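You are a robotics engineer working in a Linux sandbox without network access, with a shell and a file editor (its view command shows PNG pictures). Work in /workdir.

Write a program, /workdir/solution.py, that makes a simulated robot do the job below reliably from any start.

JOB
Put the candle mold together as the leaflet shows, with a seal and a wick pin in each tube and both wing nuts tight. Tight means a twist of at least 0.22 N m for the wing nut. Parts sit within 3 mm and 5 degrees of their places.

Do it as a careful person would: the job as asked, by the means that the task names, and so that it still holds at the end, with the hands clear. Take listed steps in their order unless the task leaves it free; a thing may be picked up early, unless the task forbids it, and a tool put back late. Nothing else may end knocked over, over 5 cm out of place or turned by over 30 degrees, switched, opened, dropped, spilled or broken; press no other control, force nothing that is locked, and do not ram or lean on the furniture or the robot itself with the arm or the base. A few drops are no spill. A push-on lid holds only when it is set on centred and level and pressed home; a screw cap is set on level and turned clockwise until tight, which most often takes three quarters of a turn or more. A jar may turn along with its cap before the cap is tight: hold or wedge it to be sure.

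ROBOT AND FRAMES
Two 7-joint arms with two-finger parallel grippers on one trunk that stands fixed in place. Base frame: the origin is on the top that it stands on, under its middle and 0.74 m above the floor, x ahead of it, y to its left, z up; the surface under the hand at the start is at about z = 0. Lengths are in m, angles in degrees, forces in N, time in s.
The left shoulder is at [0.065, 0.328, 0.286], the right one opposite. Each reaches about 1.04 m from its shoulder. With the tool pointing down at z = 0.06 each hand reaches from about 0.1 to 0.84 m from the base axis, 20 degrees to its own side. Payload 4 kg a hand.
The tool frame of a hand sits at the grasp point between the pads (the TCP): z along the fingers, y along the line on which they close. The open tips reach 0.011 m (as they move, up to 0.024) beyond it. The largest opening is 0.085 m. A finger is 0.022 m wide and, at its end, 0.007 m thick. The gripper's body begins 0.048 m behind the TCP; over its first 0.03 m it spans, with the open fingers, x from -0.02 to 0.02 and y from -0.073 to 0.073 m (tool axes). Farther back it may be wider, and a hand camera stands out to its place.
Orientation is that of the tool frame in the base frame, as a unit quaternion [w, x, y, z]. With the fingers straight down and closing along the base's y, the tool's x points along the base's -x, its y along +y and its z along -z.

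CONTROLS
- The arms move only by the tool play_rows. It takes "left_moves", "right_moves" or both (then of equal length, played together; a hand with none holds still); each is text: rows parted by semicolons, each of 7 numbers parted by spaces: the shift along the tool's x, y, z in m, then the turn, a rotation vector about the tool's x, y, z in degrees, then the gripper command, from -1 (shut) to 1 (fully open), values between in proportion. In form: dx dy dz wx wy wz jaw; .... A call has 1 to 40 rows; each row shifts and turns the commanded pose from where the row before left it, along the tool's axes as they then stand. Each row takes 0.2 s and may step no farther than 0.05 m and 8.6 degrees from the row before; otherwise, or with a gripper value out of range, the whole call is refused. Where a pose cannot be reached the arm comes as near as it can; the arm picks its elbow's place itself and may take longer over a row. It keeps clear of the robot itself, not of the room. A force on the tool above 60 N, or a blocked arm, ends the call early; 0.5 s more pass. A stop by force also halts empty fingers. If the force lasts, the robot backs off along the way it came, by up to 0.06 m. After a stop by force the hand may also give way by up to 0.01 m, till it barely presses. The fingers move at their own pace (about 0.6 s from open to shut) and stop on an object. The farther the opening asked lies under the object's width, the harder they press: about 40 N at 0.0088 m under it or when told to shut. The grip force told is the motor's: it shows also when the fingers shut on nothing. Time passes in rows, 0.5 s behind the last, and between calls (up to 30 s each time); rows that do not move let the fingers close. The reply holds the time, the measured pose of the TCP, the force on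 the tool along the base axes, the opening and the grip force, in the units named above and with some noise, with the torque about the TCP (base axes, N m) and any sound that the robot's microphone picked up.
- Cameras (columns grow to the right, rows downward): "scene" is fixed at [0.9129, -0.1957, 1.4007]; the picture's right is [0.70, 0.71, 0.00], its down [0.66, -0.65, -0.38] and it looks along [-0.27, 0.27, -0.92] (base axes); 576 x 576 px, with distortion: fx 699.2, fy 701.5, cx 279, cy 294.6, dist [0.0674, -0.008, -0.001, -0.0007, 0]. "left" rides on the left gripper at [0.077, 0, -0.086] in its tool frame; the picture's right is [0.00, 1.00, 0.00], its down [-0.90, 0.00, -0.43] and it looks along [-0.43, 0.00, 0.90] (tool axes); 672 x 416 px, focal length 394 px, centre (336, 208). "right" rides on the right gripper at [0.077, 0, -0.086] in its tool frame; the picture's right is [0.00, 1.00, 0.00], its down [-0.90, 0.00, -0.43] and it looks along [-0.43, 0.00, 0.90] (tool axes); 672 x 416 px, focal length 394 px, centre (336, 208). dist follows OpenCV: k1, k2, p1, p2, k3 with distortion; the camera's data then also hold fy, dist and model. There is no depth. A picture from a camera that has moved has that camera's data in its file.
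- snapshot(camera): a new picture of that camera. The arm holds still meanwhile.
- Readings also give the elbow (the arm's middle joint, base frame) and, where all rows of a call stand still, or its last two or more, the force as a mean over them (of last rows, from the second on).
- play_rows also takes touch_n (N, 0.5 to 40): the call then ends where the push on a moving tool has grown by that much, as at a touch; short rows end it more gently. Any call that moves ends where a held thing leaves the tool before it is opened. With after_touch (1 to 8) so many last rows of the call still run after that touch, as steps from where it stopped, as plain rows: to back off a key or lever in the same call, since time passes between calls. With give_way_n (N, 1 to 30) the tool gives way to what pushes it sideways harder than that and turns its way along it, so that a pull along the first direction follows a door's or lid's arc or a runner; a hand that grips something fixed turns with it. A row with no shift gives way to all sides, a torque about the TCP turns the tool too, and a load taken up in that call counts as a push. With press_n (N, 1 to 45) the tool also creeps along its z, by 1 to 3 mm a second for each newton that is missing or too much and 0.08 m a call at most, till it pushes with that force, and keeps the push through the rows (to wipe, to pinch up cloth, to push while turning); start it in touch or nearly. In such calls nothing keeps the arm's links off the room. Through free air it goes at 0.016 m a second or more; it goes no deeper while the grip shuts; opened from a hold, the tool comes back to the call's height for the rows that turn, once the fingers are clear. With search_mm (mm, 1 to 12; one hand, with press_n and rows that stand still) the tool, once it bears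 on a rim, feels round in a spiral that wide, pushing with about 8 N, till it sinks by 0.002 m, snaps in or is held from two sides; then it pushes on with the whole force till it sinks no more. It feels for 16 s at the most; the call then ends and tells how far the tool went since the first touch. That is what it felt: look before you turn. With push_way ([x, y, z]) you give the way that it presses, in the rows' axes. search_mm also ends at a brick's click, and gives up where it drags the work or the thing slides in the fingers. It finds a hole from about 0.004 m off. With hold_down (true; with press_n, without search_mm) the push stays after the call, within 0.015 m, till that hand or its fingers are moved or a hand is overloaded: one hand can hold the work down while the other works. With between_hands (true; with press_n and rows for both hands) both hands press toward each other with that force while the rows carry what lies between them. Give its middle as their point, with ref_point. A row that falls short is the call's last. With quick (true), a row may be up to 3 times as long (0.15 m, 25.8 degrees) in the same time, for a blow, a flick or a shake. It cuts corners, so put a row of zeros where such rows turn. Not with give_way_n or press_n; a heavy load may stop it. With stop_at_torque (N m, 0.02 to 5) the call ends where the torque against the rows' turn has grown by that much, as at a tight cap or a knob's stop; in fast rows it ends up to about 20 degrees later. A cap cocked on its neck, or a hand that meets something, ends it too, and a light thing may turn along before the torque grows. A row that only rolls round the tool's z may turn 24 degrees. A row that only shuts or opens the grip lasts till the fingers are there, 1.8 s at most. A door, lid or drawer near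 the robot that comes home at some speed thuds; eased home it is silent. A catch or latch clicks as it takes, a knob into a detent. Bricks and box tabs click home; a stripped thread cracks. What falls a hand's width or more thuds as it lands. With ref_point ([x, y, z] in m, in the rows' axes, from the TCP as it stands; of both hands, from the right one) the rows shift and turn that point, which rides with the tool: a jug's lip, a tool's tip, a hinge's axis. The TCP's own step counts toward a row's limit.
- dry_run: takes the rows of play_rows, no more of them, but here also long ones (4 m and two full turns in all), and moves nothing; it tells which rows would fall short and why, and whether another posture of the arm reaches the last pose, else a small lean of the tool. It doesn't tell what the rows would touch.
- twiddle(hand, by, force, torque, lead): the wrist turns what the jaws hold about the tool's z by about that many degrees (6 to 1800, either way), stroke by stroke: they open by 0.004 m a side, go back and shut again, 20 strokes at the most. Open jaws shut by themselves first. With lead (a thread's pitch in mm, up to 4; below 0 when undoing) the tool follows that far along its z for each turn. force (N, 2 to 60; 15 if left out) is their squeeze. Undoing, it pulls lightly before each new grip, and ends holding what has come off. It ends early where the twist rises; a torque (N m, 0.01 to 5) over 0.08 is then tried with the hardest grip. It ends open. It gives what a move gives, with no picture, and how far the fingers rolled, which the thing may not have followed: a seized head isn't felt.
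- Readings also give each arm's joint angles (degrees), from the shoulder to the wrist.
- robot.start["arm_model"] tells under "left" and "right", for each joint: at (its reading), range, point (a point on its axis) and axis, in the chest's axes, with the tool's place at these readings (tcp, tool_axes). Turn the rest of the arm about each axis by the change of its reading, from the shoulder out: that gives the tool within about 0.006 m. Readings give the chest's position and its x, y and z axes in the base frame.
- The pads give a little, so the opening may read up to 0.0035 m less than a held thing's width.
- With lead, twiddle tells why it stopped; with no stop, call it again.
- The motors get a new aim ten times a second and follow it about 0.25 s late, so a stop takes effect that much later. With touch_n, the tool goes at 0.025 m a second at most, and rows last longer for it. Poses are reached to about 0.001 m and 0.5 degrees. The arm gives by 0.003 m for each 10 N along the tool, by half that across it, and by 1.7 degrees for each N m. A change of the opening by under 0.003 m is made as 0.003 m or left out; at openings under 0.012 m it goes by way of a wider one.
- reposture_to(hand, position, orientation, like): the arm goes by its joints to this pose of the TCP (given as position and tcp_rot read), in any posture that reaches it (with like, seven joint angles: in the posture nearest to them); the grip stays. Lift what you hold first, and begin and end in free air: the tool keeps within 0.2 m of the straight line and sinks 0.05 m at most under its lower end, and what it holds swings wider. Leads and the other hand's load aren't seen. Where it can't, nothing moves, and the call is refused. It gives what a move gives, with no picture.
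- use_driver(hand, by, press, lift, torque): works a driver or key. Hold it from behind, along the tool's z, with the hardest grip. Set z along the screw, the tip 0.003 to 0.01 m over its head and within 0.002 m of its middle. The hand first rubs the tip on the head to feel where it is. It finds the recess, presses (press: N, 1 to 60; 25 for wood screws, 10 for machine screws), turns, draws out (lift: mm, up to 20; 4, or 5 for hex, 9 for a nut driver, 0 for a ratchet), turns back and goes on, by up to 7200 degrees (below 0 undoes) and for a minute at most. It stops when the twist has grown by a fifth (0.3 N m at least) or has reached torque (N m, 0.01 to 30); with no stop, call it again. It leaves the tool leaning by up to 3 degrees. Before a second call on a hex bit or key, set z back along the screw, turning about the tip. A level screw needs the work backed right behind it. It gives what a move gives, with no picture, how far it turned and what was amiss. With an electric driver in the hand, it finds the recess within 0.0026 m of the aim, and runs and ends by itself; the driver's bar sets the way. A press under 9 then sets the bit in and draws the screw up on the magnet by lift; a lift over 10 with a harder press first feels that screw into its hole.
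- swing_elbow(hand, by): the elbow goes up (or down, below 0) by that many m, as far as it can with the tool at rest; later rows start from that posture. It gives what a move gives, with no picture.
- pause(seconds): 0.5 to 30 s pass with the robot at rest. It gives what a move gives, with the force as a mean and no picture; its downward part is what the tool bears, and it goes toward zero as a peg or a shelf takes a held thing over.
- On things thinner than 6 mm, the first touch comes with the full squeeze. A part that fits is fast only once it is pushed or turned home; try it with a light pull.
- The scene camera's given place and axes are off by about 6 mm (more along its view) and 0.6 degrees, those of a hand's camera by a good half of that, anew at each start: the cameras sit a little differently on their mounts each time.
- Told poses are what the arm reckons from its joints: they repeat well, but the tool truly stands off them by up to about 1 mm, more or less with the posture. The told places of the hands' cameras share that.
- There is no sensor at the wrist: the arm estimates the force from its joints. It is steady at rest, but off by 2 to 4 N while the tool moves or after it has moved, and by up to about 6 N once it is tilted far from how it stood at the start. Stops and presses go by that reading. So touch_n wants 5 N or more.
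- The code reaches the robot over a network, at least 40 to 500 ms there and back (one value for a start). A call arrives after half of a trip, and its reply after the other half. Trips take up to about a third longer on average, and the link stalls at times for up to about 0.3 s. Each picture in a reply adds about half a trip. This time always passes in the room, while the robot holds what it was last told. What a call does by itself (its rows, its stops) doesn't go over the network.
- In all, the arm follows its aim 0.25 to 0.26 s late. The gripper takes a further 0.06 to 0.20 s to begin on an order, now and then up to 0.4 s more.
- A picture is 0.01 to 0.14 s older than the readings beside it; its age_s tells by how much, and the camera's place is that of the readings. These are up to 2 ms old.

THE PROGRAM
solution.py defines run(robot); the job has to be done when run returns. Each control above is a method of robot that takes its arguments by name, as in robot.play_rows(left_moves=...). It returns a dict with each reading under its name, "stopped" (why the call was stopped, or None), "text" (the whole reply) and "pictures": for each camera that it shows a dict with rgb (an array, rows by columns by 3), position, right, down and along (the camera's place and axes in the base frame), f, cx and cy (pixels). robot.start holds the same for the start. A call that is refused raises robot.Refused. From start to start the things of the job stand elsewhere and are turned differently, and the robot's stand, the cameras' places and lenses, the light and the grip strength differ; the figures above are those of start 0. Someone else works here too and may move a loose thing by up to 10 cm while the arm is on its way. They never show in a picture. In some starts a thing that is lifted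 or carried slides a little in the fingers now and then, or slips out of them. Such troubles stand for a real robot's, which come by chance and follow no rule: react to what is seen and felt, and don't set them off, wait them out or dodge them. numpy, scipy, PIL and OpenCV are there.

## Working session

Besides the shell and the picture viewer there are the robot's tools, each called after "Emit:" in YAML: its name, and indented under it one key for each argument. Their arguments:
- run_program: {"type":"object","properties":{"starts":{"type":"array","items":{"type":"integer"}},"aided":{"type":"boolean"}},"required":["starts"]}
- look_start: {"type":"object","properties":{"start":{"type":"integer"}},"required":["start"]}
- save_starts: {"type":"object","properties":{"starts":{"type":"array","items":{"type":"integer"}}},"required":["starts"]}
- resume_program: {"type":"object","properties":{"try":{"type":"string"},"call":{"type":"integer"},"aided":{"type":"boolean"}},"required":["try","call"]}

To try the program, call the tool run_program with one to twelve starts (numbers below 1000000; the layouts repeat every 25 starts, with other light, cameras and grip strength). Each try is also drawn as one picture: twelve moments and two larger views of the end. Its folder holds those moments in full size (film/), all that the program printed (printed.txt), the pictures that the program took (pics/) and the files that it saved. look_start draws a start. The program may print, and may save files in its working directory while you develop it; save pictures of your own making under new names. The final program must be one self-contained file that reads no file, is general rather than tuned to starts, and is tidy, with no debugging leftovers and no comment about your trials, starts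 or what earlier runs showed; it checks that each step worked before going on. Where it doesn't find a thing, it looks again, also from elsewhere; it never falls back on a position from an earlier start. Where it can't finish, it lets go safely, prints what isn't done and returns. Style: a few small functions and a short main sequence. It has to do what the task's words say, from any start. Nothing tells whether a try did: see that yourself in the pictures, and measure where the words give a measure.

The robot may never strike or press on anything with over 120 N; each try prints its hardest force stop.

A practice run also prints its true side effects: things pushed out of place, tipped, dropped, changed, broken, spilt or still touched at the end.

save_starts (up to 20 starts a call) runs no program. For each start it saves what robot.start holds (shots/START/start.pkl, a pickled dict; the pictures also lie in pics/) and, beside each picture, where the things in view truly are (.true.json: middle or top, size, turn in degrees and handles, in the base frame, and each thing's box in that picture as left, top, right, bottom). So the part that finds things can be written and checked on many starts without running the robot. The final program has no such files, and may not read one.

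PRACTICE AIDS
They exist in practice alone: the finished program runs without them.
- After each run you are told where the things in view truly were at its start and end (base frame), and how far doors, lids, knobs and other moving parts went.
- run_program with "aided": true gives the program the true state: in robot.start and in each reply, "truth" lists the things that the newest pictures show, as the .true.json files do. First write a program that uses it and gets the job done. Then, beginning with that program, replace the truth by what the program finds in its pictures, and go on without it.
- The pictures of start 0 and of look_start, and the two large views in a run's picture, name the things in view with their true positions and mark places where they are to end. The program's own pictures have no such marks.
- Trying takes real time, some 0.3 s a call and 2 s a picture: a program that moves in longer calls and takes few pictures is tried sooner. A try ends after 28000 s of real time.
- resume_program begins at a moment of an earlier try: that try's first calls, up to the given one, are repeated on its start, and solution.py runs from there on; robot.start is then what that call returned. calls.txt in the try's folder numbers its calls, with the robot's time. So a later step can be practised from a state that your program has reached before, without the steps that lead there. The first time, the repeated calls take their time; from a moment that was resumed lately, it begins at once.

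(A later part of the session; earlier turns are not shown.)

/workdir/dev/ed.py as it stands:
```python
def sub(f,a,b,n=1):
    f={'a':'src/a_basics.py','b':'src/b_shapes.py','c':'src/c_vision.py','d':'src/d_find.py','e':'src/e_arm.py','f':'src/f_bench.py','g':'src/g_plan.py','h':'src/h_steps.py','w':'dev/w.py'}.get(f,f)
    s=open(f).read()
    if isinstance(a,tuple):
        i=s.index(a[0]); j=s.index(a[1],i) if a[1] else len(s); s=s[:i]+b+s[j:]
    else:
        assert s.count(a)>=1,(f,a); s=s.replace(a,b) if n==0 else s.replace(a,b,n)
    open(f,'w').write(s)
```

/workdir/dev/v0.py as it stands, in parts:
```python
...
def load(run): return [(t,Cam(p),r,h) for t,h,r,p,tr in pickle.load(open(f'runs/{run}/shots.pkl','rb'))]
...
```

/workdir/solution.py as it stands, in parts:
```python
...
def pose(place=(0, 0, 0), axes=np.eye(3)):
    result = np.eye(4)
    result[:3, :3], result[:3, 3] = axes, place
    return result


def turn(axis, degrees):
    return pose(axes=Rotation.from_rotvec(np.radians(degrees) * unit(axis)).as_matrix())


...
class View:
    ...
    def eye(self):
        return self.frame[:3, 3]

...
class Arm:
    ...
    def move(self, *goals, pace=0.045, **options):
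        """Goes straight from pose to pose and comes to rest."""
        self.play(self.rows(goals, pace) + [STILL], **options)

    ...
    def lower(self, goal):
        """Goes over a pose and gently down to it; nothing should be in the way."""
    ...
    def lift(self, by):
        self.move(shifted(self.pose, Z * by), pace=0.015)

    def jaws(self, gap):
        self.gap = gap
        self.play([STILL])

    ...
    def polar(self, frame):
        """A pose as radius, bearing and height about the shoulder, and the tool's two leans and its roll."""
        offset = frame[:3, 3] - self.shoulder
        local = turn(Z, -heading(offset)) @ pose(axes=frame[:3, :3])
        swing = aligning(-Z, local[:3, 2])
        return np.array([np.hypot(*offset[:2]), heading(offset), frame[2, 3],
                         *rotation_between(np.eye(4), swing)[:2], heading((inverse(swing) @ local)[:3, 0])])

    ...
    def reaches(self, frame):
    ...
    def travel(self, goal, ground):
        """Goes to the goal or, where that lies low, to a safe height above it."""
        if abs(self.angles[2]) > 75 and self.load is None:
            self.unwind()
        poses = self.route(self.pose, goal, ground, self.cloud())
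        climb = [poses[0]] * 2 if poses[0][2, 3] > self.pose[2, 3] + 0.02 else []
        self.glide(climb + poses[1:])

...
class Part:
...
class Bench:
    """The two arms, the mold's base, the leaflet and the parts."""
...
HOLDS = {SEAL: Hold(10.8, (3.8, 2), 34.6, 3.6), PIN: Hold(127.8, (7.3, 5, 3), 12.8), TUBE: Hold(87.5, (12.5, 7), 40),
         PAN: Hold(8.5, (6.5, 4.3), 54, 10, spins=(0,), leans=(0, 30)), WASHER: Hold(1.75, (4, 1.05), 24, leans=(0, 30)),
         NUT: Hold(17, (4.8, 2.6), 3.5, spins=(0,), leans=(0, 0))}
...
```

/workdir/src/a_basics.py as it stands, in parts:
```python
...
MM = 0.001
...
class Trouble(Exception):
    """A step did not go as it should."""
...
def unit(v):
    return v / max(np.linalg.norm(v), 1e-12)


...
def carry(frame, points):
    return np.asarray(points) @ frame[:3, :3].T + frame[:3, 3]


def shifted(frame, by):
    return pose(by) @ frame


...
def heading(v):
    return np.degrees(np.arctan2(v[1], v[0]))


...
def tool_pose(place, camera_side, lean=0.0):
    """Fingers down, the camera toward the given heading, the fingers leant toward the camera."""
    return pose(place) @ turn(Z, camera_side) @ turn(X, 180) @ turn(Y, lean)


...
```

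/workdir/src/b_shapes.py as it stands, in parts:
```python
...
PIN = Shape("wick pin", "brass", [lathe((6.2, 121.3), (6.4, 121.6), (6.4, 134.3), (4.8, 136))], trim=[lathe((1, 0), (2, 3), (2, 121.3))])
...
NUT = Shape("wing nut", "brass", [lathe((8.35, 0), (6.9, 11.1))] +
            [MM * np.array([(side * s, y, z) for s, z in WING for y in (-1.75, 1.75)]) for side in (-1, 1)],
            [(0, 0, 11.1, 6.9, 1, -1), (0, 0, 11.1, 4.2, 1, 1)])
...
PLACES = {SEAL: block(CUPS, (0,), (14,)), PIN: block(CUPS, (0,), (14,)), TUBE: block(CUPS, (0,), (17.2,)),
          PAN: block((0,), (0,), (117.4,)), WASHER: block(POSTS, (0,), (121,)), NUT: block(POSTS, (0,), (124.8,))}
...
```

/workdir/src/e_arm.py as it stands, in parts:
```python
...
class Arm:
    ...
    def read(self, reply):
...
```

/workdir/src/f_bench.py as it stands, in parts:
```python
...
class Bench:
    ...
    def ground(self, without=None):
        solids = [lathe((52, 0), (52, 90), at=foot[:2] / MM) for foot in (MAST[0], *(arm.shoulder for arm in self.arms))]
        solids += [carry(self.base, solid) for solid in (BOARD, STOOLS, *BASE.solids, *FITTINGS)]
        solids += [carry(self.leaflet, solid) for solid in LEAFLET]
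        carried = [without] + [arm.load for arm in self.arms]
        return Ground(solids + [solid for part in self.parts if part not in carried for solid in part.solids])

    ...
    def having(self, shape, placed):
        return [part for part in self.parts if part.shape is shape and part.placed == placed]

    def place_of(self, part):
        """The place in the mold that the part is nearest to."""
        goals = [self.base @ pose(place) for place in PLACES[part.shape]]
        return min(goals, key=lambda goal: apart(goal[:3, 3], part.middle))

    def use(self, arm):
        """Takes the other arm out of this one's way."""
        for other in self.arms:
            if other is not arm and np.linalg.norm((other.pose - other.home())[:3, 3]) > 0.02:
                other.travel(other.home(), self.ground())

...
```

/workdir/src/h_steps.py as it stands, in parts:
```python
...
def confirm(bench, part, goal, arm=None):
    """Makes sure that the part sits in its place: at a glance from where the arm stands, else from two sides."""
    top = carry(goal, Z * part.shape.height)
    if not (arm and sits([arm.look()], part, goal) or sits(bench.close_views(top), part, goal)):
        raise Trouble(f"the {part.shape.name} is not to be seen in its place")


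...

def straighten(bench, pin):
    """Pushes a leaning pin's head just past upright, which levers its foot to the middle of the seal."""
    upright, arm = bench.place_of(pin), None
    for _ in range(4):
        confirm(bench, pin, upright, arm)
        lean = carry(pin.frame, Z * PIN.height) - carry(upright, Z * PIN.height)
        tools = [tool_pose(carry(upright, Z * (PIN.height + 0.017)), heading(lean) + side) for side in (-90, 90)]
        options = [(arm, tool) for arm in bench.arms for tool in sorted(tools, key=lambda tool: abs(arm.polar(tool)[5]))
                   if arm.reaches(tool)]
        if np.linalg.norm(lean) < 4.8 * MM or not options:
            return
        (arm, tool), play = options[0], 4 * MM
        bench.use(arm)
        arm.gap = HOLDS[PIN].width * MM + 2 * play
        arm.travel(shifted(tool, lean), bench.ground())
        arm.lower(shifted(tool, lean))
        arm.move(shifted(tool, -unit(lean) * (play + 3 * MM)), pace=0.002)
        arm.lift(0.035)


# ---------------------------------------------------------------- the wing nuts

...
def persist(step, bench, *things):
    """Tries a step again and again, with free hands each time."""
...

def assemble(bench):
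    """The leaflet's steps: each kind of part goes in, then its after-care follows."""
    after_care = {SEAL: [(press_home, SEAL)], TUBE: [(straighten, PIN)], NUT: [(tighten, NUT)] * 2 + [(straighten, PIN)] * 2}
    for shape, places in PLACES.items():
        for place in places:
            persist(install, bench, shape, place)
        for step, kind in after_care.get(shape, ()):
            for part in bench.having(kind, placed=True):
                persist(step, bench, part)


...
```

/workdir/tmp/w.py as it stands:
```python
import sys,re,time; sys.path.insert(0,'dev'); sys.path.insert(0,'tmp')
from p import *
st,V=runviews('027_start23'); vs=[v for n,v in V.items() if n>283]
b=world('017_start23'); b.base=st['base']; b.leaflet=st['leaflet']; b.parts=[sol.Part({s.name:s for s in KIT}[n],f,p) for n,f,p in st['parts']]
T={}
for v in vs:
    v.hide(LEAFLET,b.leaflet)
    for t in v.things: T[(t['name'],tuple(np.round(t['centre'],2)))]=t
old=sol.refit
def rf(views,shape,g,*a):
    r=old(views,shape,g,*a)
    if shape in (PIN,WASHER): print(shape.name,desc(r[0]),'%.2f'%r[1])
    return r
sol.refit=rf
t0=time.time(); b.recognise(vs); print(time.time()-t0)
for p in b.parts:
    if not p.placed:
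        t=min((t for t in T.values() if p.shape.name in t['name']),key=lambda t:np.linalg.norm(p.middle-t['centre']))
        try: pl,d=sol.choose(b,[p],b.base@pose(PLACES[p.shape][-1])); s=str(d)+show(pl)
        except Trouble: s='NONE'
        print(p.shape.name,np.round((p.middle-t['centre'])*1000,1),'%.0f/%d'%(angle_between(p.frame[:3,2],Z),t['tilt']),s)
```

```bash
cd /workdir && cat dev/w.py | head -80; head -5 runs/041_start115/dev.txt | cut -c1-200; tail -3 runs/041_start115/dev.txt | cut -c1-200
```

```text
# ================= dev instrumentation
_NAMES={SEAL:'rubber seal',PIN:'wick pin',TUBE:'mold tube',PAN:'pouring pan',WASHER:'fiber washer',NUT:'wing nut'}
_G={}
def _t(): r=_G['robot']; return '#%d %.0fs'%(r.n,r.last['time_s'])
def _true(shape,frame):
    tr=_G['robot'].truth
    tr=[u for u in (tr['things'] if isinstance(tr,dict) else tr or []) if u['name']==_NAMES.get(shape)]
    if not tr: return ''
    c=carry(frame,shape.middle); u=min(tr,key=lambda u:np.linalg.norm(c-u['centre']))
    return 'err %s tilt %.1f/%s'%(np.round((c-u['centre'])*1000,1),angle_between(frame[:3,2],Z),u['tilt'])
def _wrap(owner,name,after,before=None):
    old=owner[name] if isinstance(owner,dict) else getattr(owner,name)
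    def new(*a,**k):
        m=before(*a,**k) if before else None
        try: r=old(*a,**k)
        except Trouble as e:
            log(_t(),' '+name,'TROUBLE',e); raise
        txt=after(r,m,*a,**k)
        if txt is not None: log(_t(),' '+name,txt)
        return r
    new.__name__=name
    owner.__setitem__(name,new) if isinstance(owner,dict) else setattr(owner,name,new)
def _plan(r,m,*a):
    p,direct=r; T=p.start.frame@p.grip; U=p.end.frame@p.grip
    c=carry(inverse(p.grip)@p.hold.axis,Z*p.hold.height*MM)
    return 's%.0f/d%.1f '%(c[0]/MM,(tip_reach(p.hold.width*MM)-c[2])/MM)+'%s %s %s e%.1f (%.1f/%.0f %.1f/%.0f) a%.0f lean %.0f>%.0f roll %.0f>%.0f at %s'%(p.part.shape.name,'direct' if direct else 'DOWN%d%s'%(angle_between(p.end.frame[:3,2],Z),'R'*p.hold.rough),p.arm.side[0],p.ease,p.start.ease,p.start.gap/MM-p.hold.width,p.end.ease,p.end.gap/MM-p.hold.width,angle_between(p.grip[:3,2],-Z),angle_between(T[:3,2],-Z),angle_between(U[:3,2],-Z),p.arm.polar(T)[5],p.arm.polar(U)[5],np.round(p.part.middle,3))
def _state(bench,*a):
    _G['bench']=bench; n=_G['robot'].n
    st=dict(k=_G.get('k',0),base=bench.base,leaflet=bench.leaflet,parts=[(p.shape.name,p.frame,p.placed) for p in bench.parts],arms=[{k:v for k,v in a.__dict__.items() if k not in('robot','load','plan')} for a in bench.arms])
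    _pickle.dump(st,open('state_%d.pkl'%n,'wb')); log(_t(),'=====',*[getattr(x,'name',x) for x in a])
def _rel(a,b): return 'd %s r %s'%(np.round((b-a)[:3,3]*1000,1),np.round(rotation_between(a,b),1))
def _instrument():
    g=globals()
    old=first_good
    def fg(fits): _G['fits']=[round(float(s),2) for _,s in fits]; return old(fits)
    g['first_good']=fg
    oldl=locate
    def lo(*a,**k): r=oldl(*a,**k); _G['share']=r[1]; return r
    g['locate']=lo
    oldp=persist
    def pe(step,bench,*things):
        _G['k']=_G.get('k',0)+1
        if _G['k']<_G.get('skip',0): return
        if UNTIL and _G['k']>UNTIL: raise Trouble('UNTIL')
        _state(bench,_G['k'],step.__name__,getattr(things[0],'shape',things[0])); return oldp(step,bench,*things)
    g['persist']=pe
    _wrap(g,'choose',_plan)
    _wrap(Bench,'inspect',lambda r,m,b,p,v,**k:'n%d %s %.2f moved %s %s'%(len(v),_G.get('fits'),_G['share'],_rel(m,p.frame),_true(p.shape,p.frame)),lambda b,p,*a,**k:p.frame.copy())
    _wrap(Bench,'recognise',lambda r,m,b,v:'%d views: '%len(v)+' '.join('%s %d'%(s.name,len(b.having(s,False))) for s in KIT))
    _wrap(Bench,'calibrate',lambda r,m,b,a,v:'%s n%d base %s corr %s'%(a.side,len(v),desc(r),_rel(np.eye(4),a.correction)))
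    _wrap(g,'grasp',lambda r,m,b,p:'width %.1f tool err %s'%(p.arm.opening*1000,_rel(p.part.frame@p.grip,p.arm.pose)))
    _wrap(g,'check_load',lambda r,m,a:'%s w %.1f grip %s %s'%(_G['fits'],a.opening*1000,'d %s r %s'%(np.round((a.grip-m)[:3,3]*1000,1),np.round(rotation_between(inverse(m),inverse(a.grip)),1)),_true(a.load.shape,a.pose@a.grip)),lambda a:a.grip.copy())
    _wrap(g,'offset_of_mold',lambda r,m,*a:'%s %.2f'%(np.round(r*1000,1),_G['share']))
    _wrap(Arm,'feel',lambda r,m,a,goal,**k:None if not k and not a.stopped and abs(r)<.0015 else '%s above %.1f xy %s F %s %s'%(k,r*1000,np.round((a.pose-goal)[:2,3]*1000,1),a.force,'touch' if a.stopped else ''))
    _wrap(Arm,'travel',lambda r,m,a,goal,gr:None if apart(a.pose[:3,3],goal[:3,3])<.004 and np.linalg.norm(rotation_between(a.pose,goal))<1.5 else 'SHORT %s %s'%(_rel(goal,a.pose),_G['robot'].last[a.side+'_joint angles']))
    _wrap(g,'fit_in_place',lambda r,m,v,shape,goal:'%s n%d %.2f '%(shape.name,len(v),max(_G['fits']))+('NONE' if r is None else 'd %s %s'%(np.round((r-goal)[:3,3]*1000,1),_true(shape,r))))
    _wrap(g,'start_thread',lambda r,m,a:str(r)+' '+desc(a.pose))
    for name in ('stroke','screw_tight'): _wrap(g,name,lambda r,m,a,*x:'%s '%(r and round(r))+desc(a.pose)+' w %.1f F %s T %s'%(a.opening*1000,a.force,_G['robot'].last[a.side+'_torque']))
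    _wrap(g,'rub',lambda r,m,a,rad:'%.1f z %.1f>%.1f xy %s F %s %s'%(rad*1000,m[2,3]*1000,a.pose[2,3]*1000,np.round((a.pose-m)[:2,3]*1000,1),a.force,a.stopped),lambda a,rad:a.pose.copy())
    _wrap(Bench,'follow_base',lambda r,m,b,v:'%.2f %s'%(_G['share'],_rel(m,b.base)),lambda b,v:b.base.copy())
    _wrap(g,'set_down',lambda *a:'')
    _wrap(g,'back_off',lambda *a:'')
    for name in ('insert','press_home','install','tighten','straighten'): _wrap(g,name,lambda *a:None)
_run=run
STATE=None; LIMIT=7; UNTIL=0; DOUBT=False
def run(robot):
    robot=_G['robot']=Spy(robot,STATE[0] if STATE else 0); _instrument()
    if STATE:
        import base64
        st=_pickle.loads(base64.b64decode(STATE[1]))
        def init(b,robot):
            b.robot=robot; b.base=st['base']; b.leaflet=st['leaflet']; b.parts=[Part({s.name:s for s in KIT}[n],f,p) for n,f,p in st['parts']]; b.arms=[]; b.in_doubt=DOUBT
            for d in st['arms']:
                a=Arm.__new__(Arm); a.__dict__.update(d); a.robot=robot; a.load=a.plan=None; a.angles=d.get('angles',[0]*7); b.arms.append(a); DOUBT and a.read(robot.start)
            for a,o in (b.arms,b.arms[::-1]): a.mishaps=[]; a.obstacles=np.vstack([balls(*MAST,.03,30),o.body(o.home())])
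        Bench.__init__=init; uw=Arm.unwind; Arm.unwind=lambda a:None; Bench.get_bearings=lambda b:setattr(Arm,'unwind',uw)
        _G['skip']=st.get('k',11)
    bo=back_off
#940 2023s  fit_in_place wick pin n2 0.46 d [0. 0. 0.] err [-0.4 -0.8  0.4] tilt 3.6/4
#947 2036s  fit_in_place wick pin n1 0.56 d [0. 0. 0.] err [ 0.4 -0.6  0.5] tilt 1.0/1
#952 2048s  fit_in_place wick pin n2 0.51 d [0. 0. 0.] err [-0.4 -0.   0.5] tilt 1.4/1
#959 2060s  fit_in_place wick pin n1 0.52 d [0. 0. 0.] err [-0.4 -0.4  0.4] tilt 3.0/3
#965 2068s  fit_in_place wick pin n1 0.54 d [0. 0. 0.] err [-0.1 -0.8  0.5] tilt 2.3/3
#2171 4350s  fit_in_place wick pin n2 0.54 d [0. 0. 0.] err [-0.2 -0.6  0.4] tilt 3.7/4
#2177 4361s  fit_in_place wick pin n1 0.44 d [0. 0. 0.] err [-0.  -0.1  0.5] tilt 0.6/1
#2178 4367s END cpu 36
```

```bash
cd /workdir && cat > tmp/ex3.py <<'E'
import pickle,numpy as np,sys,collections
exec(''.join(open('src/'+f).read() for f in ('a_basics.py','b_shapes.py')))
np.set_printoptions(precision=1,suppress=True,linewidth=200)
n=lambda a:np.linalg.norm(a[:2])*1000
R=[]
for run in sys.argv[1:]:
  b,rec=pickle.load(open(run+'/rec.pkl','rb'))
  T=np.array([carry(b,p)[:2] for p in PLACES[PIN]]); print(T*1000)
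  for k,r in enumerate(rec):
    c,i,v,old,lean,err,w,new,t0,t1=r
    for tag,l,t,vv in (('old',old,t0,rec[k-4][2] if k>3 else None),('new',new,t1,v)):
      if t:
        d=np.array(t[1][:2])-T; d=d[np.argmin(np.linalg.norm(d,axis=1))]
        R.append((n(l),n(d),tag=='old'))
        if n(l)<4.8 and n(d)>2.8: print(run[-12:],c,i,tag,vv,l[:2]*1000,'mid',d*1000,'tilt',t[0],'foot',(2*d-l[:2])*1000,t[1][2])
P=np.array(R)
for lo,hi in [(0,2),(2,3),(3,3.5),(3.5,4),(4,4.4),(4.4,4.8),(4.8,5.4),(5.4,6),(6,7),(7,12)]:
    q=P[(P[:,0]>=lo)&(P[:,0]<hi)&(P[:,2]>0)]; print(lo,hi,len(q),q[:,1].mean().round(1) if len(q) else 0,np.sort(q[:,1])[-5:],(q[:,1]>3).sum())
E
python tmp/ex3.py runs/040_start115 runs/041_start115; grep -n "def fit_in_place" -A28 src/d_find.py; grep -n "def close_views" -A22 src/f_bench.py;  grep -n "def use" -A16 src/f_bench.py
```

```text
[[342.6  37.3]
 [384.6  77.3]
 [426.7 117.3]
 [468.7 157.3]]
040_start115 0 0 new (4, 3, 0.002) [-1.5  4.4] mid [-0.7  2.7] tilt 2 foot [0.2 1.1] 0.091
040_start115 2 3 new (4, 3, 0.002) [ 3.4 -2.4] mid [ 1.4 -3.3] tilt 4 foot [-0.6 -4.2] 0.091
040_start115 3 0 old (0.9, 3.8, 0.002) [4.  2.3] mid [2.3 1.7] tilt 2 foot [0.7 1.1] 0.091
040_start115 10 0 old (0.9, 3, 0.02) [-1.7  4. ] mid [-0.7  2.7] tilt 2 foot [0.3 1.5] 0.091
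040_start115 11 0 new (0.9, 3, 0.002) [-0.4  4.5] mid [-0.7  2.7] tilt 2 foot [-0.9  0.9] 0.091
040_start115 12 0 old (0.9, 3, 0.002) [-0.4  4. ] mid [-0.7  2.7] tilt 2 foot [-0.9  1.5] 0.091
040_start115 15 0 old (0.9, 3, 0.02) [-0.6  4.7] mid [-0.7  2.7] tilt 2 foot [-0.7  0.7] 0.091
040_start115 19 3 new (0.9, 3.8, 0.002) [4.1 0.8] mid [2.4 1.7] tilt 2 foot [0.6 2.6] 0.091
040_start115 20 1 new (0.9, 3, 0.002) [ 4.6 -1.1] mid [4.3 1.7] tilt 4 foot [4.1 4.6] 0.091
040_start115 20 3 old (0.9, 3.8, 0.002) [4.5 1.5] mid [2.4 1.7] tilt 2 foot [0.2 1.9] 0.091
040_start115 23 3 new (0.9, 3, 0.002) [4.  0.2] mid [ 2.4 -2.3] tilt 3 foot [ 0.7 -4.8] 0.091
[[342.6  37.3]
 [384.6  77.3]
 [426.7 117.3]
 [468.7 157.3]]
041_start115 2 1 new (0.9, 0.6, 0.02) [3.1 0.7] mid [4.3 1.7] tilt 4 foot [5.5 2.7] 0.091
041_start115 4 3 new (4, 2.6, 0.02) [3.8 2.7] mid [2.4 1.7] tilt 2 foot [0.9 0.7] 0.091
041_start115 5 3 old (4, 2.6, 0.02) [4.  2.5] mid [2.4 1.7] tilt 2 foot [0.7 0.9] 0.091
041_start115 7 3 old (0.9, 2.8, 0.02) [3.6 2. ] mid [2.4 1.7] tilt 2 foot [1.1 1.4] 0.091
041_start115 12 1 new (0.9, 0.6, 0.02) [-1.1  3.9] mid [-0.7  2.7] tilt 2 foot [-0.2  1.6] 0.091
041_start115 19 1 new (0.9, 2.2, 0.02) [1.6 3.3] mid [1.3 2.7] tilt 2 foot [1.1 2.2] 0.091
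0 2 4 0.8 [0.5 0.7 1.  1. ] 0
2 3 15 1.8 [1.8 2.2 2.2 2.2 2.4] 0
3 3.5 15 1.7 [1.8 1.8 2.1 2.2 2.2] 0
3.5 4 28 1.9 [2.2 2.4 2.5 2.7 2.8] 0
4 4.4 23 2.2 [2.5 2.8 2.8 2.8 2.9] 0
4.4 4.8 13 2.4 [2.4 2.8 2.9 2.9 2.9] 0
4.8 5.4 24 2.6 [2.8 2.9 3.  3.  3.2] 3
5.4 6 17 2.7 [3.  3.  3.2 3.2 3.2] 5
6 7 13 3.1 [3.2 3.4 3.5 3.7 3.7] 7
7 12 32 3.9 [4.6 4.7 5.  5.1 5.1] 31
159:def fit_in_place(views, shape, goal):
160-    """The pose of the part that the pictures show in this place of the mold; None if they show none."""
161-    if shape is PIN:
162-        fits = [standing_pin(views, goal, [goal[:3, 3]])]
163-    elif shape is NUT:
164-        fits = [best_fit(standing_nut(views, shifted(goal, Z * up * MM), (0.7, 0.7, 3)) for up in (0, 6))]
165-    else:
166-        fits = [first_good([locate(views, shape, shifted(goal, Z * up * MM), (2, 2, 1), 0.5, 6) for up in (0, 2.5)])]
167-        if fits[0][1] < 0.5 and len(views) > 1:
168-            fits += [locate(views, shape, turned(shifted(goal, 2 * MM * Z), axis, 8, goal[:3, 3]), 2, 4, 8)
169-                     for axis in lathe((1, 0), steps=8)]
170-    frame, share = first_good(fits)
171-    return frame if share > (SEEN if shape in (PIN, NUT) else 0.47) else None
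172-
173-
174-def sightings(views, shape, centre, spans, floor, sockets):
175-    """The poses of all that looks like this shape around a centre, the likeliest first."""
176-    found = []
177-    for tilt, lift in RESTS[shape]:
178-        rest = resting(shape, tilt, lift)
179-        round_one = tilt in (0, 180) and shape not in (PAN, NUT)
180-        headings = [0] if round_one else np.arange(0, 360, 3 if shape in (PAN, PIN) else 12)
181-        for score, place in sweep(views, marks_of(shape, rest), centre, spans, 2.5 * MM, headings, floor):
182-            near = best_views(views, carry(place @ rest, shape.solids[0].mean(axis=0)), 5)
183-            if score > (0.12 if shape is TUBE and round_one else 0.3) and len(near) >= (1 if shape is PIN and round_one else 2):
184-                frame, share = refit(near, shape, place @ rest, floor, sockets)
185-                found.append((share + min(score, 0.5), frame))
186-    return [frame for merit, frame in sorted(found, key=lambda item: -item[0]) if merit > 0.9]
72:    def close_views(self, target, first=None):
73-        """Two pictures of a place from near by, taken by this arm if it can."""
74-        for arm, distance in product(sorted(self.arms, key=lambda arm: arm is not first), (0.24, 0.32)):
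75-            if arm.viewpoints(target, distance, self.ground()):
76-                return self.tour(arm, target, 2, distance)
77-        raise Trouble("no camera gets near enough")
78-
79-    def find_board(self):
80-        """Finds the board and the leaflet roughly, with the scene camera."""
81-        for _ in range(3):
82-            picture = self.robot.snapshot(camera="scene")["pictures"]["scene"]
83-            view = View(picture, white_balance(picture))
84-            for score, base in sweep([view], BOARD_MARKS, pose([0.5, 0, 0.009]), (0.4, 0.5), 0.008, np.arange(0, 360, 3))[:1]:
85-                facing = pose([*base[:2, 3], 0]) @ turn(Z, heading(view.eye - base[:3, 3]) + 90)
86-                leaflets = sweep([view], LEAFLET_MARKS, facing, (0.45, 0.45), 0.007, np.arange(-110, 111, 3))
87-                if score > 1.5 and leaflets:
88-                    self.base, self.leaflet = base, leaflets[0][1]
89-                    self.arms.sort(key=lambda arm: apart(arm.shoulder, base[:3, 3]))
90-                    return
91-        raise Trouble("the board with the mold's base is not to be seen")
92-
93-    def calibrate(self, arm, views):
94-        """Finds how the arm's camera truly sits; returns the pose of the base as this arm then sees it."""
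59:    def use(self, arm):
60-        """Takes the other arm out of this one's way."""
61-        for other in self.arms:
62-            if other is not arm and np.linalg.norm((other.pose - other.home())[:3, 3]) > 0.02:
63-                other.travel(other.home(), self.ground())
64-
65-    def tour(self, arm, targets, count, distance):
66-        self.use(arm)
67-        views = arm.tour(np.reshape(targets, (-1, 3)), count, distance, self.ground())
68-        for view in views:
69-            view.hide(LEAFLET, self.leaflet)
70-        return views
71-
72-    def close_views(self, target, first=None):
73-        """Two pictures of a place from near by, taken by this arm if it can."""
74-        for arm, distance in product(sorted(self.arms, key=lambda arm: arm is not first), (0.24, 0.32)):
75-            if arm.viewpoints(target, distance, self.ground()):
```

```bash
cd /workdir && cp -r src bak/src_9 && cat > tmp/edit.py <<'E'
import re
p='src/h_steps.py'; s=open(p).read()
a=s.index('def straighten('); b=s.index('# ---------------------------------------------------------------- the wing nuts')
s=s[:a]+'''def push_upright(bench, pin, lean):
    """Takes a pin's head just past upright in loose fingers, which levers its foot to the middle of the seal."""
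    above, head = carry(bench.place_of(pin), Z * (PIN.height + 0.017)), HOLDS[PIN].width * MM
    tools = [tool_pose(above, heading(lean) + side) for side in (-90, 90)]
    options = [(arm, tool) for arm in bench.arms for tool in sorted(tools, key=lambda tool: abs(arm.polar(tool)[5]))
               if arm.reaches(tool)]
    if not options:
        return None
    arm, tool = options[0]
    bench.use(arm)
    arm.gap = head + 8 * MM
    arm.travel(shifted(tool, lean), bench.ground())
    arm.lower(shifted(tool, lean))
    arm.jaws(head + 1.8 * MM)
    arm.move(shifted(tool, -unit(lean) * (2 * MM + (arm.opening - head) / 2)))
    arm.lift(0.035)
    return arm


def straighten(bench, pin):
    """Sets a pin upright; returns whether it already stood so."""
    upright, arm = bench.place_of(pin), None
    for pushes in range(4):
        confirm(bench, pin, upright, arm)
        lean = carry(pin.frame, Z * PIN.height) - carry(upright, Z * PIN.height)
        if np.linalg.norm(lean) < 4.5 * MM:
            return pushes == 0
        arm = push_upright(bench, pin, lean)
    return False


'''+s[b:]
old='NUT: [(tighten, NUT)] * 2 + [(straighten, PIN)] * 2}'
assert old in s; s=s.replace(old,'NUT: [(tighten, NUT)] * 2}')
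old='def run(robot):'
s=s.replace(old,'''def check_pins(bench):
    """Goes round the pins until none needs a push, since one that was just pushed may still creep."""
    for _ in range(7):
        if all([persist(straighten, bench, pin) for pin in bench.having(PIN, placed=True)]):
            return
    raise Trouble("a wick pin does not stay upright")


def run(robot):''')
old='        assemble(bench)\n'
assert old in s; s=s.replace(old,old+'        check_pins(bench)\n')
open(p,'w').write(s)
E
python tmp/edit.py && cat src/*.py > solution.py && python -m pyflakes solution.py; cat src/a_basics.py src/b_shapes.py src/f_bench.py
```

```text
"""Puts the candle mold together: seals, wick pins, tubes, pan, washers, wing nuts."""
from contextlib import suppress
from copy import copy
from dataclasses import dataclass, field
from functools import lru_cache, partial
from itertools import product

import cv2
import numpy as np
from scipy.spatial import ConvexHull
from scipy.spatial.distance import cdist
from scipy.spatial.transform import Rotation

MM = 0.001
X, Y, Z = np.eye(3)


class Trouble(Exception):
    """A step did not go as it should."""


# ---------------------------------------------------------------- poses (4 x 4, base frame)

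def unit(v):
    return v / max(np.linalg.norm(v), 1e-12)


def pose(place=(0, 0, 0), axes=np.eye(3)):
    result = np.eye(4)
    result[:3, :3], result[:3, 3] = axes, place
    return result


def turn(axis, degrees):
    return pose(axes=Rotation.from_rotvec(np.radians(degrees) * unit(axis)).as_matrix())


def nudge(step):
    """The pose given by a shift (m) and a rotation vector (radians)."""
    return pose(step[:3], cv2.Rodrigues(np.asarray(step[3:6], float))[0])


def inverse(frame):
    return pose(-frame[:3, :3].T @ frame[:3, 3], frame[:3, :3].T)


def carry(frame, points):
    return np.asarray(points) @ frame[:3, :3].T + frame[:3, 3]


def shifted(frame, by):
    return pose(by) @ frame


def turned(frame, axis, degrees, about):
    return pose(about) @ turn(axis, degrees) @ pose(-np.asarray(about)) @ frame


def rotation_between(a, b):
    """The rotation vector (degrees, in a's axes) that takes a's axes to b's."""
    return Rotation.from_matrix(a[:3, :3].T @ b[:3, :3]).as_rotvec(degrees=True)


def twist(a, b):
    return np.linalg.norm(rotation_between(a, b))


def angle_between(a, b):
    return np.degrees(np.arccos(np.clip(unit(a) @ unit(b), -1, 1)))


def aligning(a, b):
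    """The shortest rotation that takes direction a to direction b."""
    axis = np.cross(a, b)
    return turn(axis if np.linalg.norm(axis) > 1e-9 else np.cross(a, [0.6, 0.8, 0.1]), angle_between(a, b))


def heading(v):
    return np.degrees(np.arctan2(v[1], v[0]))


def wrapped(degrees):
    return (degrees + 180) % 360 - 180


def apart(a, b):
    """Distance between two places as seen from above."""
    return np.hypot(a[0] - b[0], a[1] - b[1])


def tool_pose(place, camera_side, lean=0.0):
    """Fingers down, the camera toward the given heading, the fingers leant toward the camera."""
    return pose(place) @ turn(Z, camera_side) @ turn(X, 180) @ turn(Y, lean)


def quaternion(frame):
    return np.roll(Rotation.from_matrix(frame[:3, :3]).as_quat(), 1).tolist()


# ---------------------------------------------------------------- the kit and the gripper (mm)

def lathe(*profile, at=(0, 0), steps=40):
    """A convex round solid from (radius, height) pairs."""
    a = np.linspace(0, 2 * np.pi, steps, endpoint=False)
    return MM * np.vstack([np.c_[at[0] + r * np.cos(a), at[1] + r * np.sin(a), np.full(steps, z)] for r, z in profile])


def block(xs, ys, zs):
    return MM * np.array([(x, y, z) for x in xs for y in ys for z in zs], float)


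@dataclass(eq=False)
class Shape:
    """Convex solids and sharp circles (x, y, z, radius, facing, +1 for a hole); z is up when in place."""
    name: str
    colour: str
    solids: list
    circles: list = field(default_factory=list)
    trim: list = field(default_factory=list)

    def __post_init__(self):
        self.corners = np.vstack(self.solids + self.trim)
        self.height = self.corners[:, 2].max()
        self.middle = Z * self.height / 2


CUPS = (-87, -29, 29, 87)
POSTS = (-138, 138)
WING = ((6.5, 2.6), (11.3, 4.2), (17.7, 12.1), (17.7, 20.8), (12.5, 21.8), (6.5, 11.2))

BASE = Shape("base", "dark", [block((-154.6, 154.6), (-42.3, 42.3), (0.5, 12))],
             [(x, 0, z, r, 1, hole) for x in CUPS for z, r, hole in ((18.7, 24.4, -1), (16.5, 20.8, 1))])
SEAL = Shape("seal", "red", [lathe((18.5, 0), (19.8, 1.5), (19.8, 3)), lathe((17.15, 3), (17.15, 14.6), (14.8, 17.5))],
             [(0, 0, 17.5, 4.4, 1, 1)])
PIN = Shape("wick pin", "brass", [lathe((6.2, 121.3), (6.4, 121.6), (6.4, 134.3), (4.8, 136))], trim=[lathe((1, 0), (2, 3), (2, 121.3))])
WHOLE_PIN = Shape("wick pin", "steel", PIN.solids + PIN.trim)
TUBE = Shape("tube", "steel", [lathe((20, 0), (20, 100))],
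             [(0, 0, z, r, way, hole) for z, way in ((0, -1), (100, 1)) for r, hole in ((20, -1), (17.8, 1))])
PAN = Shape("pan", "copper", [block((-155, 155), (-27, 27), (0, 3)), block((-116, 116), (-27, 27), (0, 15))],
            [(x, 0, 3, 13.5, 1, 1) for x in CUPS] + [(x, 0, 3, 4.7, 1, 1) for x in POSTS])
WASHER = Shape("washer", "dark", [lathe((11.6, 0), (12, 0.4), (12, 3.1), (11.6, 3.5))], [(0, 0, 3.5, 4.7, 1, 1), (0, 0, 0, 4.7, -1, 1)])
NUT = Shape("wing nut", "brass", [lathe((8.35, 0), (6.9, 11.1))] +
            [MM * np.array([(side * s, y, z) for s, z in WING for y in (-1.75, 1.75)]) for side in (-1, 1)],
            [(0, 0, 11.1, 6.9, 1, -1), (0, 0, 11.1, 4.2, 1, 1)])
STUDS = {shape: Shape("stud", "steel", [lathe((3.9, foot), (3.9, 132.8), (3, 133.8))])
         for shape, foot in ((WASHER, 119), (NUT, 124.2))}

KIT = {SEAL: 4, PIN: 4, TUBE: 4, PAN: 1, WASHER: 2, NUT: 2}
HOLDERS = block((-295, -215, 215, 295), (-55,), (0,))
PLACES = {SEAL: block(CUPS, (0,), (14,)), PIN: block(CUPS, (0,), (14,)), TUBE: block(CUPS, (0,), (17.2,)),
          PAN: block((0,), (0,), (117.4,)), WASHER: block(POSTS, (0,), (121,)), NUT: block(POSTS, (0,), (124.8,))}

BOARD = block((-400, 400), (-170, 110), (-9, 0))
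FITTINGS = ([block((-112, 112), (-25, 25), (12, 19))] +
            [lathe((8.5, 12), (8.5, 116), at=(x, 0)) for x in POSTS] +
            [lathe((4, 116), (4, 134), at=(x, 0)) for x in POSTS] +
            [lathe((10.5, 0), (10.5, 30), at=foot[:2] / MM) for foot in HOLDERS] +
            [block((x - 4, x + 4), (-150, -80), (0, 9)) for x in (-115, 115)] +
            [lathe((4, 0), (4, 22), at=(x, -90)) for x in (-360, 360)])
STOOLS = block((-900, 900), (290, 700), (-9, 190))
LEAFLET = [block((-218, 218), (-103 + 17 * k, 50), (0, 34 + 34 * k)) for k in range(8)]
MAST = np.array([(-0.005, -0.005, 0), (-0.28, -0.02, 1)])

HAND = [block((-20, 20), (-40, 40), (-100, -47)),
        block((-58, -35), (-18, 18), (-120, -81)),
        block((35, 98), (-14, 14), (-118, -82)),
        block((30, 72), (-46, 46), (-170, -138)),
        lathe((39, -100), (47, -130), (47, -250), steps=12),
        lathe((72, -255), (72, -360), steps=12)]
HAND_BALLS = MM * np.array([(0, -45, -65, 32), (0, 45, -65, 32), (72, 0, -100, 30), (0, 0, -120, 50),
                            (40, 0, -155, 55), (0, 0, -220, 55), (0, 0, -300, 75)])


def tip_reach(opening):
    """How far the finger tips stand beyond the TCP at this opening."""
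    return np.sqrt(0.05715 ** 2 - (opening / 2 - 0.005) ** 2) - 0.0325


def finger_solids(opening):
    """The fingers and their links in the tool frame."""
    g, tip = opening / 2 / MM, tip_reach(opening) / MM
    elbow_y, elbow_z = 61 + 0.22 * g, -62 - 0.6 * g
    solids = []
    for s in (-1, 1):
        solids += [block((-11, 11), (s * g, s * (g + 7.5)), (tip - 38, tip)),
                   block((-11, 11), (s * (g + 7), s * (g + 14)), (tip - 45, tip - 6)),
                   np.vstack([block((-14, 14), (s * (g + 2), s * (g + 16)), (tip - 38,)),
                              block((-14, 14), (s * (g + 2), s * (g + 32)), (tip - 44, tip - 52))]),
                   np.vstack([block((-14, 14), (s * (g + 20), s * (g + 32)), (tip - 46,)),
                              block((-14, 14), (s * (elbow_y - 14), s * elbow_y), (elbow_z,))]),
                   np.vstack([block((-19, 19), (s * (g + 2), s * (g + 14)), (tip - 42,)),
                              block((-19, 19), (s * 7, s * 19), (-73,))])]
    return solids


def skin(solid, spacing):
    """Points all over a convex solid."""
    points = [solid]
    for a, b, c in solid[ConvexHull(solid).simplices]:
        count = int(max(map(np.linalg.norm, (a - b, b - c, c - a))) / spacing * 1.5) + 1
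        i, j = np.tril_indices(count + 1)
        points.append(a + np.outer(i - j, b - a) / count + np.outer(j, c - a) / count)
    points = np.vstack(points)
    return np.vstack([solid, points[np.unique(np.round(points / spacing), axis=0, return_index=True)[1]]])


@lru_cache
def hand_cloud(*openings):
    """Points all over the hand at these openings, in the tool frame."""
    return np.vstack([skin(solid, 5 * MM) for opening in openings for solid in finger_solids(opening)] +
                     [skin(solid, 10 * MM) for solid in HAND[:3]] + [skin(solid, 20 * MM) for solid in HAND[3:]])


@lru_cache
def part_cloud(shape):
    return np.vstack([skin(solid, 8 * MM) for solid in shape.solids + shape.trim])


# ---------------------------------------------------------------- what is where

@dataclass(eq=False)
class Part:
    shape: Shape
    frame: np.ndarray
    placed: bool = False

    @property
    def middle(self):
        return carry(self.frame, self.shape.middle)

    @property
    def solids(self):
        return [carry(self.frame, solid) for solid in self.shape.solids + self.shape.trim]


class Bench:
    """The two arms, the mold's base, the leaflet and the parts."""

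    def __init__(self, robot):
        self.robot = robot
        self.arms = [Arm(robot, "left"), Arm(robot, "right")]
        for arm, other in (self.arms, self.arms[::-1]):
            arm.obstacles = np.vstack([arm.obstacles, other.body(other.home())])
        self.base = self.leaflet = None
        self.parts = []
        self.in_doubt = False

    def ground(self, without=None):
        solids = [lathe((52, 0), (52, 90), at=foot[:2] / MM) for foot in (MAST[0], *(arm.shoulder for arm in self.arms))]
        solids += [carry(self.base, solid) for solid in (BOARD, STOOLS, *BASE.solids, *FITTINGS)]
        solids += [carry(self.leaflet, solid) for solid in LEAFLET]
        carried = [without] + [arm.load for arm in self.arms]
        return Ground(solids + [solid for part in self.parts if part not in carried for solid in part.solids])

    def meets_leaflet(self, points):
        return not Ground([carry(self.leaflet, solid) for solid in LEAFLET]).clearance(np.reshape(points, (-1, 3)))

    def floor(self, shape):
        """The height of what a thing of this shape may lie on, as a function of the place."""
        pans = [part.solids[0] for part in self.parts if part.shape is PAN and part.placed and shape is not PAN]
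        return partial(Ground([carry(self.base, solid) for solid in (BOARD, *BASE.solids)] + pans).heights, level=0)

    def sockets(self):
        """Where the foot of a standing pin can be."""
        return [*carry(self.base, HOLDERS), *(part.frame[:3, 3] for part in self.having(SEAL, placed=True))]

    def having(self, shape, placed):
        return [part for part in self.parts if part.shape is shape and part.placed == placed]

    def place_of(self, part):
        """The place in the mold that the part is nearest to."""
        goals = [self.base @ pose(place) for place in PLACES[part.shape]]
        return min(goals, key=lambda goal: apart(goal[:3, 3], part.middle))

    def use(self, arm):
        """Takes the other arm out of this one's way."""
        for other in self.arms:
            if other is not arm and np.linalg.norm((other.pose - other.home())[:3, 3]) > 0.02:
                other.travel(other.home(), self.ground())

    def tour(self, arm, targets, count, distance):
        self.use(arm)
        views = arm.tour(np.reshape(targets, (-1, 3)), count, distance, self.ground())
        for view in views:
            view.hide(LEAFLET, self.leaflet)
        return views

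    def close_views(self, target, first=None):
        """Two pictures of a place from near by, taken by this arm if it can."""
        for arm, distance in product(sorted(self.arms, key=lambda arm: arm is not first), (0.24, 0.32)):
            if arm.viewpoints(target, distance, self.ground()):
                return self.tour(arm, target, 2, distance)
        raise Trouble("no camera gets near enough")

    def find_board(self):
        """Finds the board and the leaflet roughly, with the scene camera."""
        for _ in range(3):
            picture = self.robot.snapshot(camera="scene")["pictures"]["scene"]
            view = View(picture, white_balance(picture))
            for score, base in sweep([view], BOARD_MARKS, pose([0.5, 0, 0.009]), (0.4, 0.5), 0.008, np.arange(0, 360, 3))[:1]:
                facing = pose([*base[:2, 3], 0]) @ turn(Z, heading(view.eye - base[:3, 3]) + 90)
                leaflets = sweep([view], LEAFLET_MARKS, facing, (0.45, 0.45), 0.007, np.arange(-110, 111, 3))
                if score > 1.5 and leaflets:
                    self.base, self.leaflet = base, leaflets[0][1]
                    self.arms.sort(key=lambda arm: apart(arm.shoulder, base[:3, 3]))
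                    return
        raise Trouble("the board with the mold's base is not to be seen")

    def calibrate(self, arm, views):
        """Finds how the arm's camera truly sits; returns the pose of the base as this arm then sees it."""
        def seen_in(view):
            return lambda n: view.frame @ inverse(view.frame @ nudge(n[:6])) @ self.base @ nudge([*n[6:9], 0, 0, n[9]])

        spread = [0.004] * 3 + [0.006] * 3 + [0.01, 0.01, 0.0005, 0.02]
        numbers, share = adjust([(view, BASE, seen_in(view)) for view in views], spread, 12)
        if share < 0.5:
            raise Trouble(f"the {arm.side} camera does not show the mold's base")
        arm.correction = arm.correction @ nudge(numbers[:6])
        for view in views:
            view.frame = view.told @ arm.correction
        return self.base @ nudge([*numbers[6:9], 0, 0, numbers[9]])

    def move_base(self, base):
        """Takes note of the base's pose; what is fitted to it goes along."""
        for part in self.parts:
            if part.placed:
                part.frame = base @ inverse(self.base) @ part.frame
        self.base = base

    def hide_fitted(self, view):
        """The view with the tubes and the pan on the base hidden, so that what shows of the base can be judged alone."""
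        view = copy(view)
        for part in self.having(TUBE, placed=True) + self.having(PAN, placed=True):
            view.hide(part.solids, np.eye(4), margin=1)
        return view

    def get_bearings(self):
        """Finds the base exactly, calibrates both hand cameras on it and finds the parts."""
        self.find_board()
        if self.meets_leaflet(carry(self.base, part_cloud(BASE))):
            raise Trouble("the leaflet lies over the mold")
        (near, far), rough = self.arms, self.base
        far_views, views = (self.tour(arm, carry(self.base, 0.012 * Z), 5, 0.32) for arm in (far, near))
        for _, base in sweep(views, BOARD_MARKS, self.base, (0.05, 0.05), 0.004, np.arange(-6, 7))[:1]:
            self.base = base
        self.base = self.calibrate(near, views)
        self.leaflet = self.base @ inverse(rough) @ self.leaflet
        views += self.overview(near, 1.0)
        self.base = self.calibrate(near, views)
        self.calibrate(far, far_views)
        self.survey(views)

    def follow_base(self, views):
        """Finds the base again, where it was or where it has been shifted to."""
        known = self.base
        for _, guess in [(0, known)] + sweep(views, BOARD_MARKS, known, (0.12, 0.12), 0.004, np.arange(-15, 16))[:1]:
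            self.move_base(guess)
            base, share = locate([*map(self.hide_fitted, views)], BASE, guess, (5, 5, 0), (0, 0, 2), 10)
            if share > 0.4:
                return self.move_base(base)
        self.move_base(known)
        raise Trouble("the mold's base is not to be seen")

    def look_again(self):
        """Finds the base and the loose parts anew."""
        views = self.overview(self.arms[0], 1.0)
        self.follow_base(views)
        self.survey(views)
        self.in_doubt = False

    def overview(self, arm, size):
        return self.tour(arm, carry(self.base, patch((-470, 470), (-250, 160), 10, 9, 4) * size), 14, 0.41 * size)

    def survey(self, views):
        """Finds all loose parts; while any is missing, it looks from more sides and farther out."""
        for arm, size in ((self.arms[1], 1.0), (self.arms[0], 1.3), (self.arms[1], 1.3), (None, 0)):
            self.recognise(views)
            if len(self.parts) == sum(KIT.values()) or arm is None:
                return
            views = views + self.overview(arm, size)

    def recognise(self, views):
        self.parts = [part for part in self.parts if part.placed]
        centre = self.base @ pose([0, -0.04, 0])
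        for shape, count in KIT.items():
            known = self.having(shape, placed=True)
            if len(known) < count:
                for frame in sightings(views, shape, centre, (0.64, 0.38), self.floor(shape), self.sockets()):
                    part = Part(shape, frame)
                    is_new = all(np.linalg.norm(part.middle - other.middle) > 0.022 for other in known)
                    if len(known) < count and is_new and not self.meets_leaflet(part.middle):
                        known.append(part)
                        self.parts.append(part)

    def inspect(self, part, views, tilt=10):
        """Brings a part's pose up to date."""
        shape, floor, sockets = part.shape, self.floor(part.shape), self.sockets()
        guesses = [part.frame]
        if len(views) > 1:
            guesses += sightings(views, shape, pose([*part.middle[:2], 0]), (0.035, 0.035), floor, sockets)[:1]
        frame, share = first_good([refit(views, shape, guess, floor, sockets, tilt) for guess in guesses])
        if share < SEEN:
            raise Trouble(f"the {part.shape.name} is not where it was")
        part.frame = frame
python3.13: No module named pyflakes
```

```bash
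cd /workdir && grep -n '#\|"""' src/c_vision.py src/d_find.py src/g_plan.py | cut -c1-170; grep -n -i "open(\|print(\|pickle\|truth\|trial\|debug\|start [0-9]" solution.py; python -m pyflakes --version
```

```text
src/c_vision.py:3:# ---------------------------------------------------------------- pictures
src/c_vision.py:5:SEEN = 0.32  # a thing counts as seen when this share of its outline lies on edges
src/c_vision.py:9:    """Sorts the pixels by the ratios of their channels, which shading leaves nearly alone."""
src/c_vision.py:28:    """Gains for the three channels that give the mat its usual green."""
src/c_vision.py:41:    """A picture with the pose of its camera and a mask of what the hand hides."""
src/c_vision.py:72:        """The point at this height that the pixel shows."""
src/c_vision.py:80:        """Pixels to the metre at this point."""
src/c_vision.py:89:        """The nearest columns and rows, and whether they show the room."""
src/c_vision.py:110:    """Evenly spaced points on a solid's outline, their outward normals, and the outline in pixels."""
src/c_vision.py:126:    """Points of the shape that show as edges, their normals in the picture, and which lie on its outline."""
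src/c_vision.py:151:    """For each point: the offset along its normal to the likeliest edge, and that edge's weight."""
src/c_vision.py:173:    """Finds the numbers that bring the outlines onto the pictures' edges.
src/c_vision.py:177:    """
src/c_vision.py:200:    """Refines a pose; shift (mm) and tilt (degrees) bound it along and about the given axes (else its own)."""
src/d_find.py:3:# ---------------------------------------------------------------- finding things
src/d_find.py:6:    """A level grid of points; the bounds are in mm."""
src/d_find.py:11:    """For each point, the share of the pictures showing it in which it has this colour."""
src/d_find.py:21:    """Slides and turns a pattern of (colour, weight, points) about a centre; lists its best scores and poses."""
src/d_find.py:58:    """The pose of a shape that rests, so tilted, with its middle over the origin."""
src/d_find.py:64:    """How a resting shape looks from above: its colour within its outline and not around it."""
src/d_find.py:102:    """The nearest pose in which the shape would rest on level ground."""
src/d_find.py:113:    """Of (pose, share) pairs the first, unless a later one fits clearly better."""
src/d_find.py:127:    """The pose of a pin that leans in one of the sockets, from where its head is."""
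src/d_find.py:142:    """Refines the pose of a thing that lies about; tilt bounds how far it may be from the guess."""
src/d_find.py:160:    """The pose of the part that the pictures show in this place of the mold; None if they show none."""
src/d_find.py:175:    """The poses of all that looks like this shape around a centre, the likeliest first."""
src/g_plan.py:3:# ---------------------------------------------------------------- choosing how to take a part
src/g_plan.py:7:    """The pads close on a width, less squeeze, at a height on an axis that lies at one of depths behind their tips (mm)."""
src/g_plan.py:19:        """A pose of the tool in the part's frame; slide is how far off the pads' middle the spot lies."""
src/g_plan.py:24:        """Lists (cost, grip), the plainest first."""
src/g_plan.py:31:        """Whether this opening of the shut fingers tells that they hold the part."""
src/g_plan.py:46:    """A level frame, given in the nut's, on the ground under a point of its axis and with y along the wings."""
src/g_plan.py:52:    """The hold on a nut's wing tips; held aslant, a lying nut can be tipped up."""
src/g_plan.py:60:    """Holds along a lying nut's axis and corner to corner, good enough to shift it."""
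src/g_plan.py:67:    """A part's pose, the opening with which the fingers come or go there, and how easy that is."""
src/g_plan.py:85:    """The poses in which the shape looks just as it does in this one."""
src/g_plan.py:91:    """Yields a stance for each of the frames at which the hand has room, when raised by play."""
src/g_plan.py:109:    """The easiest way to take a part and to let it go at one of ends(arm, grip, ground); None if there is none."""
src/g_plan.py:122:    """A plan that takes the part straight to its place."""
src/g_plan.py:130:    """Roomy spots on the board, the best first."""
src/g_plan.py:139:    """The pose of a shape after it has been tipped to this tilt and set down over the origin."""
src/g_plan.py:147:    """Lists (cost, pose) for these poses over the origin, moved to the free spots and turned in steps."""
src/g_plan.py:155:    """A plan that sets the part down in one of these (cost, pose)."""
src/g_plan.py:168:    """A plan that stands the part up, or tips it up so far that it settles on its foot."""
src/g_plan.py:180:    """Lists (cost, pose) for a seal on its side, where the board's edge keeps it from falling on its top."""
src/g_plan.py:188:    """A plan that lays the part where there is room to take it aslant."""
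1699:            print(f"Trying again: {trouble}.")
1729:        print("The mold is together and both wing nuts are tight.")
1732:        print(f"Not finished: {trouble}.", *(f"Not fitted: {count} x {name}." for name, count in missing.items() if count))
python3.13: No module named pyflakes
```

```bash
cd /workdir && cat > tmp/lint.py <<'E'
import ast,dis,builtins,types,re,collections
src=open('solution.py').read(); g={'__name__':'solution'}
import sys; m=types.ModuleType('solution'); sys.modules['solution']=m; code=compile(src,'solution.py','exec'); exec(code,m.__dict__); g=m.__dict__
def walk(c):
    for i in dis.get_instructions(c):
        if i.opname=='LOAD_GLOBAL' and i.argval not in g and not hasattr(builtins,i.argval): print('undefined',i.argval,c.co_name)
    for k in c.co_consts:
        if isinstance(k,types.CodeType): walk(k)
walk(code)
words=collections.Counter(re.findall(r'[A-Za-z_]\w*',src))
print('unused',[n for n in g if not n.startswith('__') and words[n]<2],[n.name for n in ast.walk(ast.parse(src)) if isinstance(n,ast.FunctionDef) and words[n.name]<2])
# mock run of the pin steps
import numpy as np
class A:
    opening=.0146
    def polar(s,t): return np.zeros(6)
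    def reaches(s,t): return True
    def __getattr__(s,n): return lambda *a,**k: print('  ',n,[np.round(x[:3,3]*1000,1) if isinstance(x,np.ndarray) else x for x in a])
b=m.Bench.__new__(m.Bench); b.base=np.eye(4); b.arms=[A()]; b.use=lambda a:None; b.ground=lambda:None; b.robot=types.SimpleNamespace(Refused=KeyError)
b.parts=[m.Part(m.PIN,m.pose(p),True) for p in m.PLACES[m.PIN]]
tilts=iter([1,4,1,1,1, 1,1,1,1])
def confirm(bench,pin,up,arm): pin.frame=up@m.turn(m.X,next(tilts)); print('confirm',arm is not None)
m.confirm=confirm; m.check_pins(b)
E
python tmp/lint.py; cp -r src bak/src_10; cp solution.py bak/final_1.py
```

```text
unused ['wrapped', 'run'] ['wrapped', 'run', '__post_init__', 'on_level']
confirm False
confirm False
   travel [array([-29. ,  -9.5, 166.7]), None]
   lower [array([-29. ,  -9.5, 166.7])]
   jaws [0.0146]
   move [array([-29. ,   2.9, 167.1])]
   lift [0.035]
confirm True
confirm False
confirm False
confirm False
confirm False
confirm False
confirm False
```

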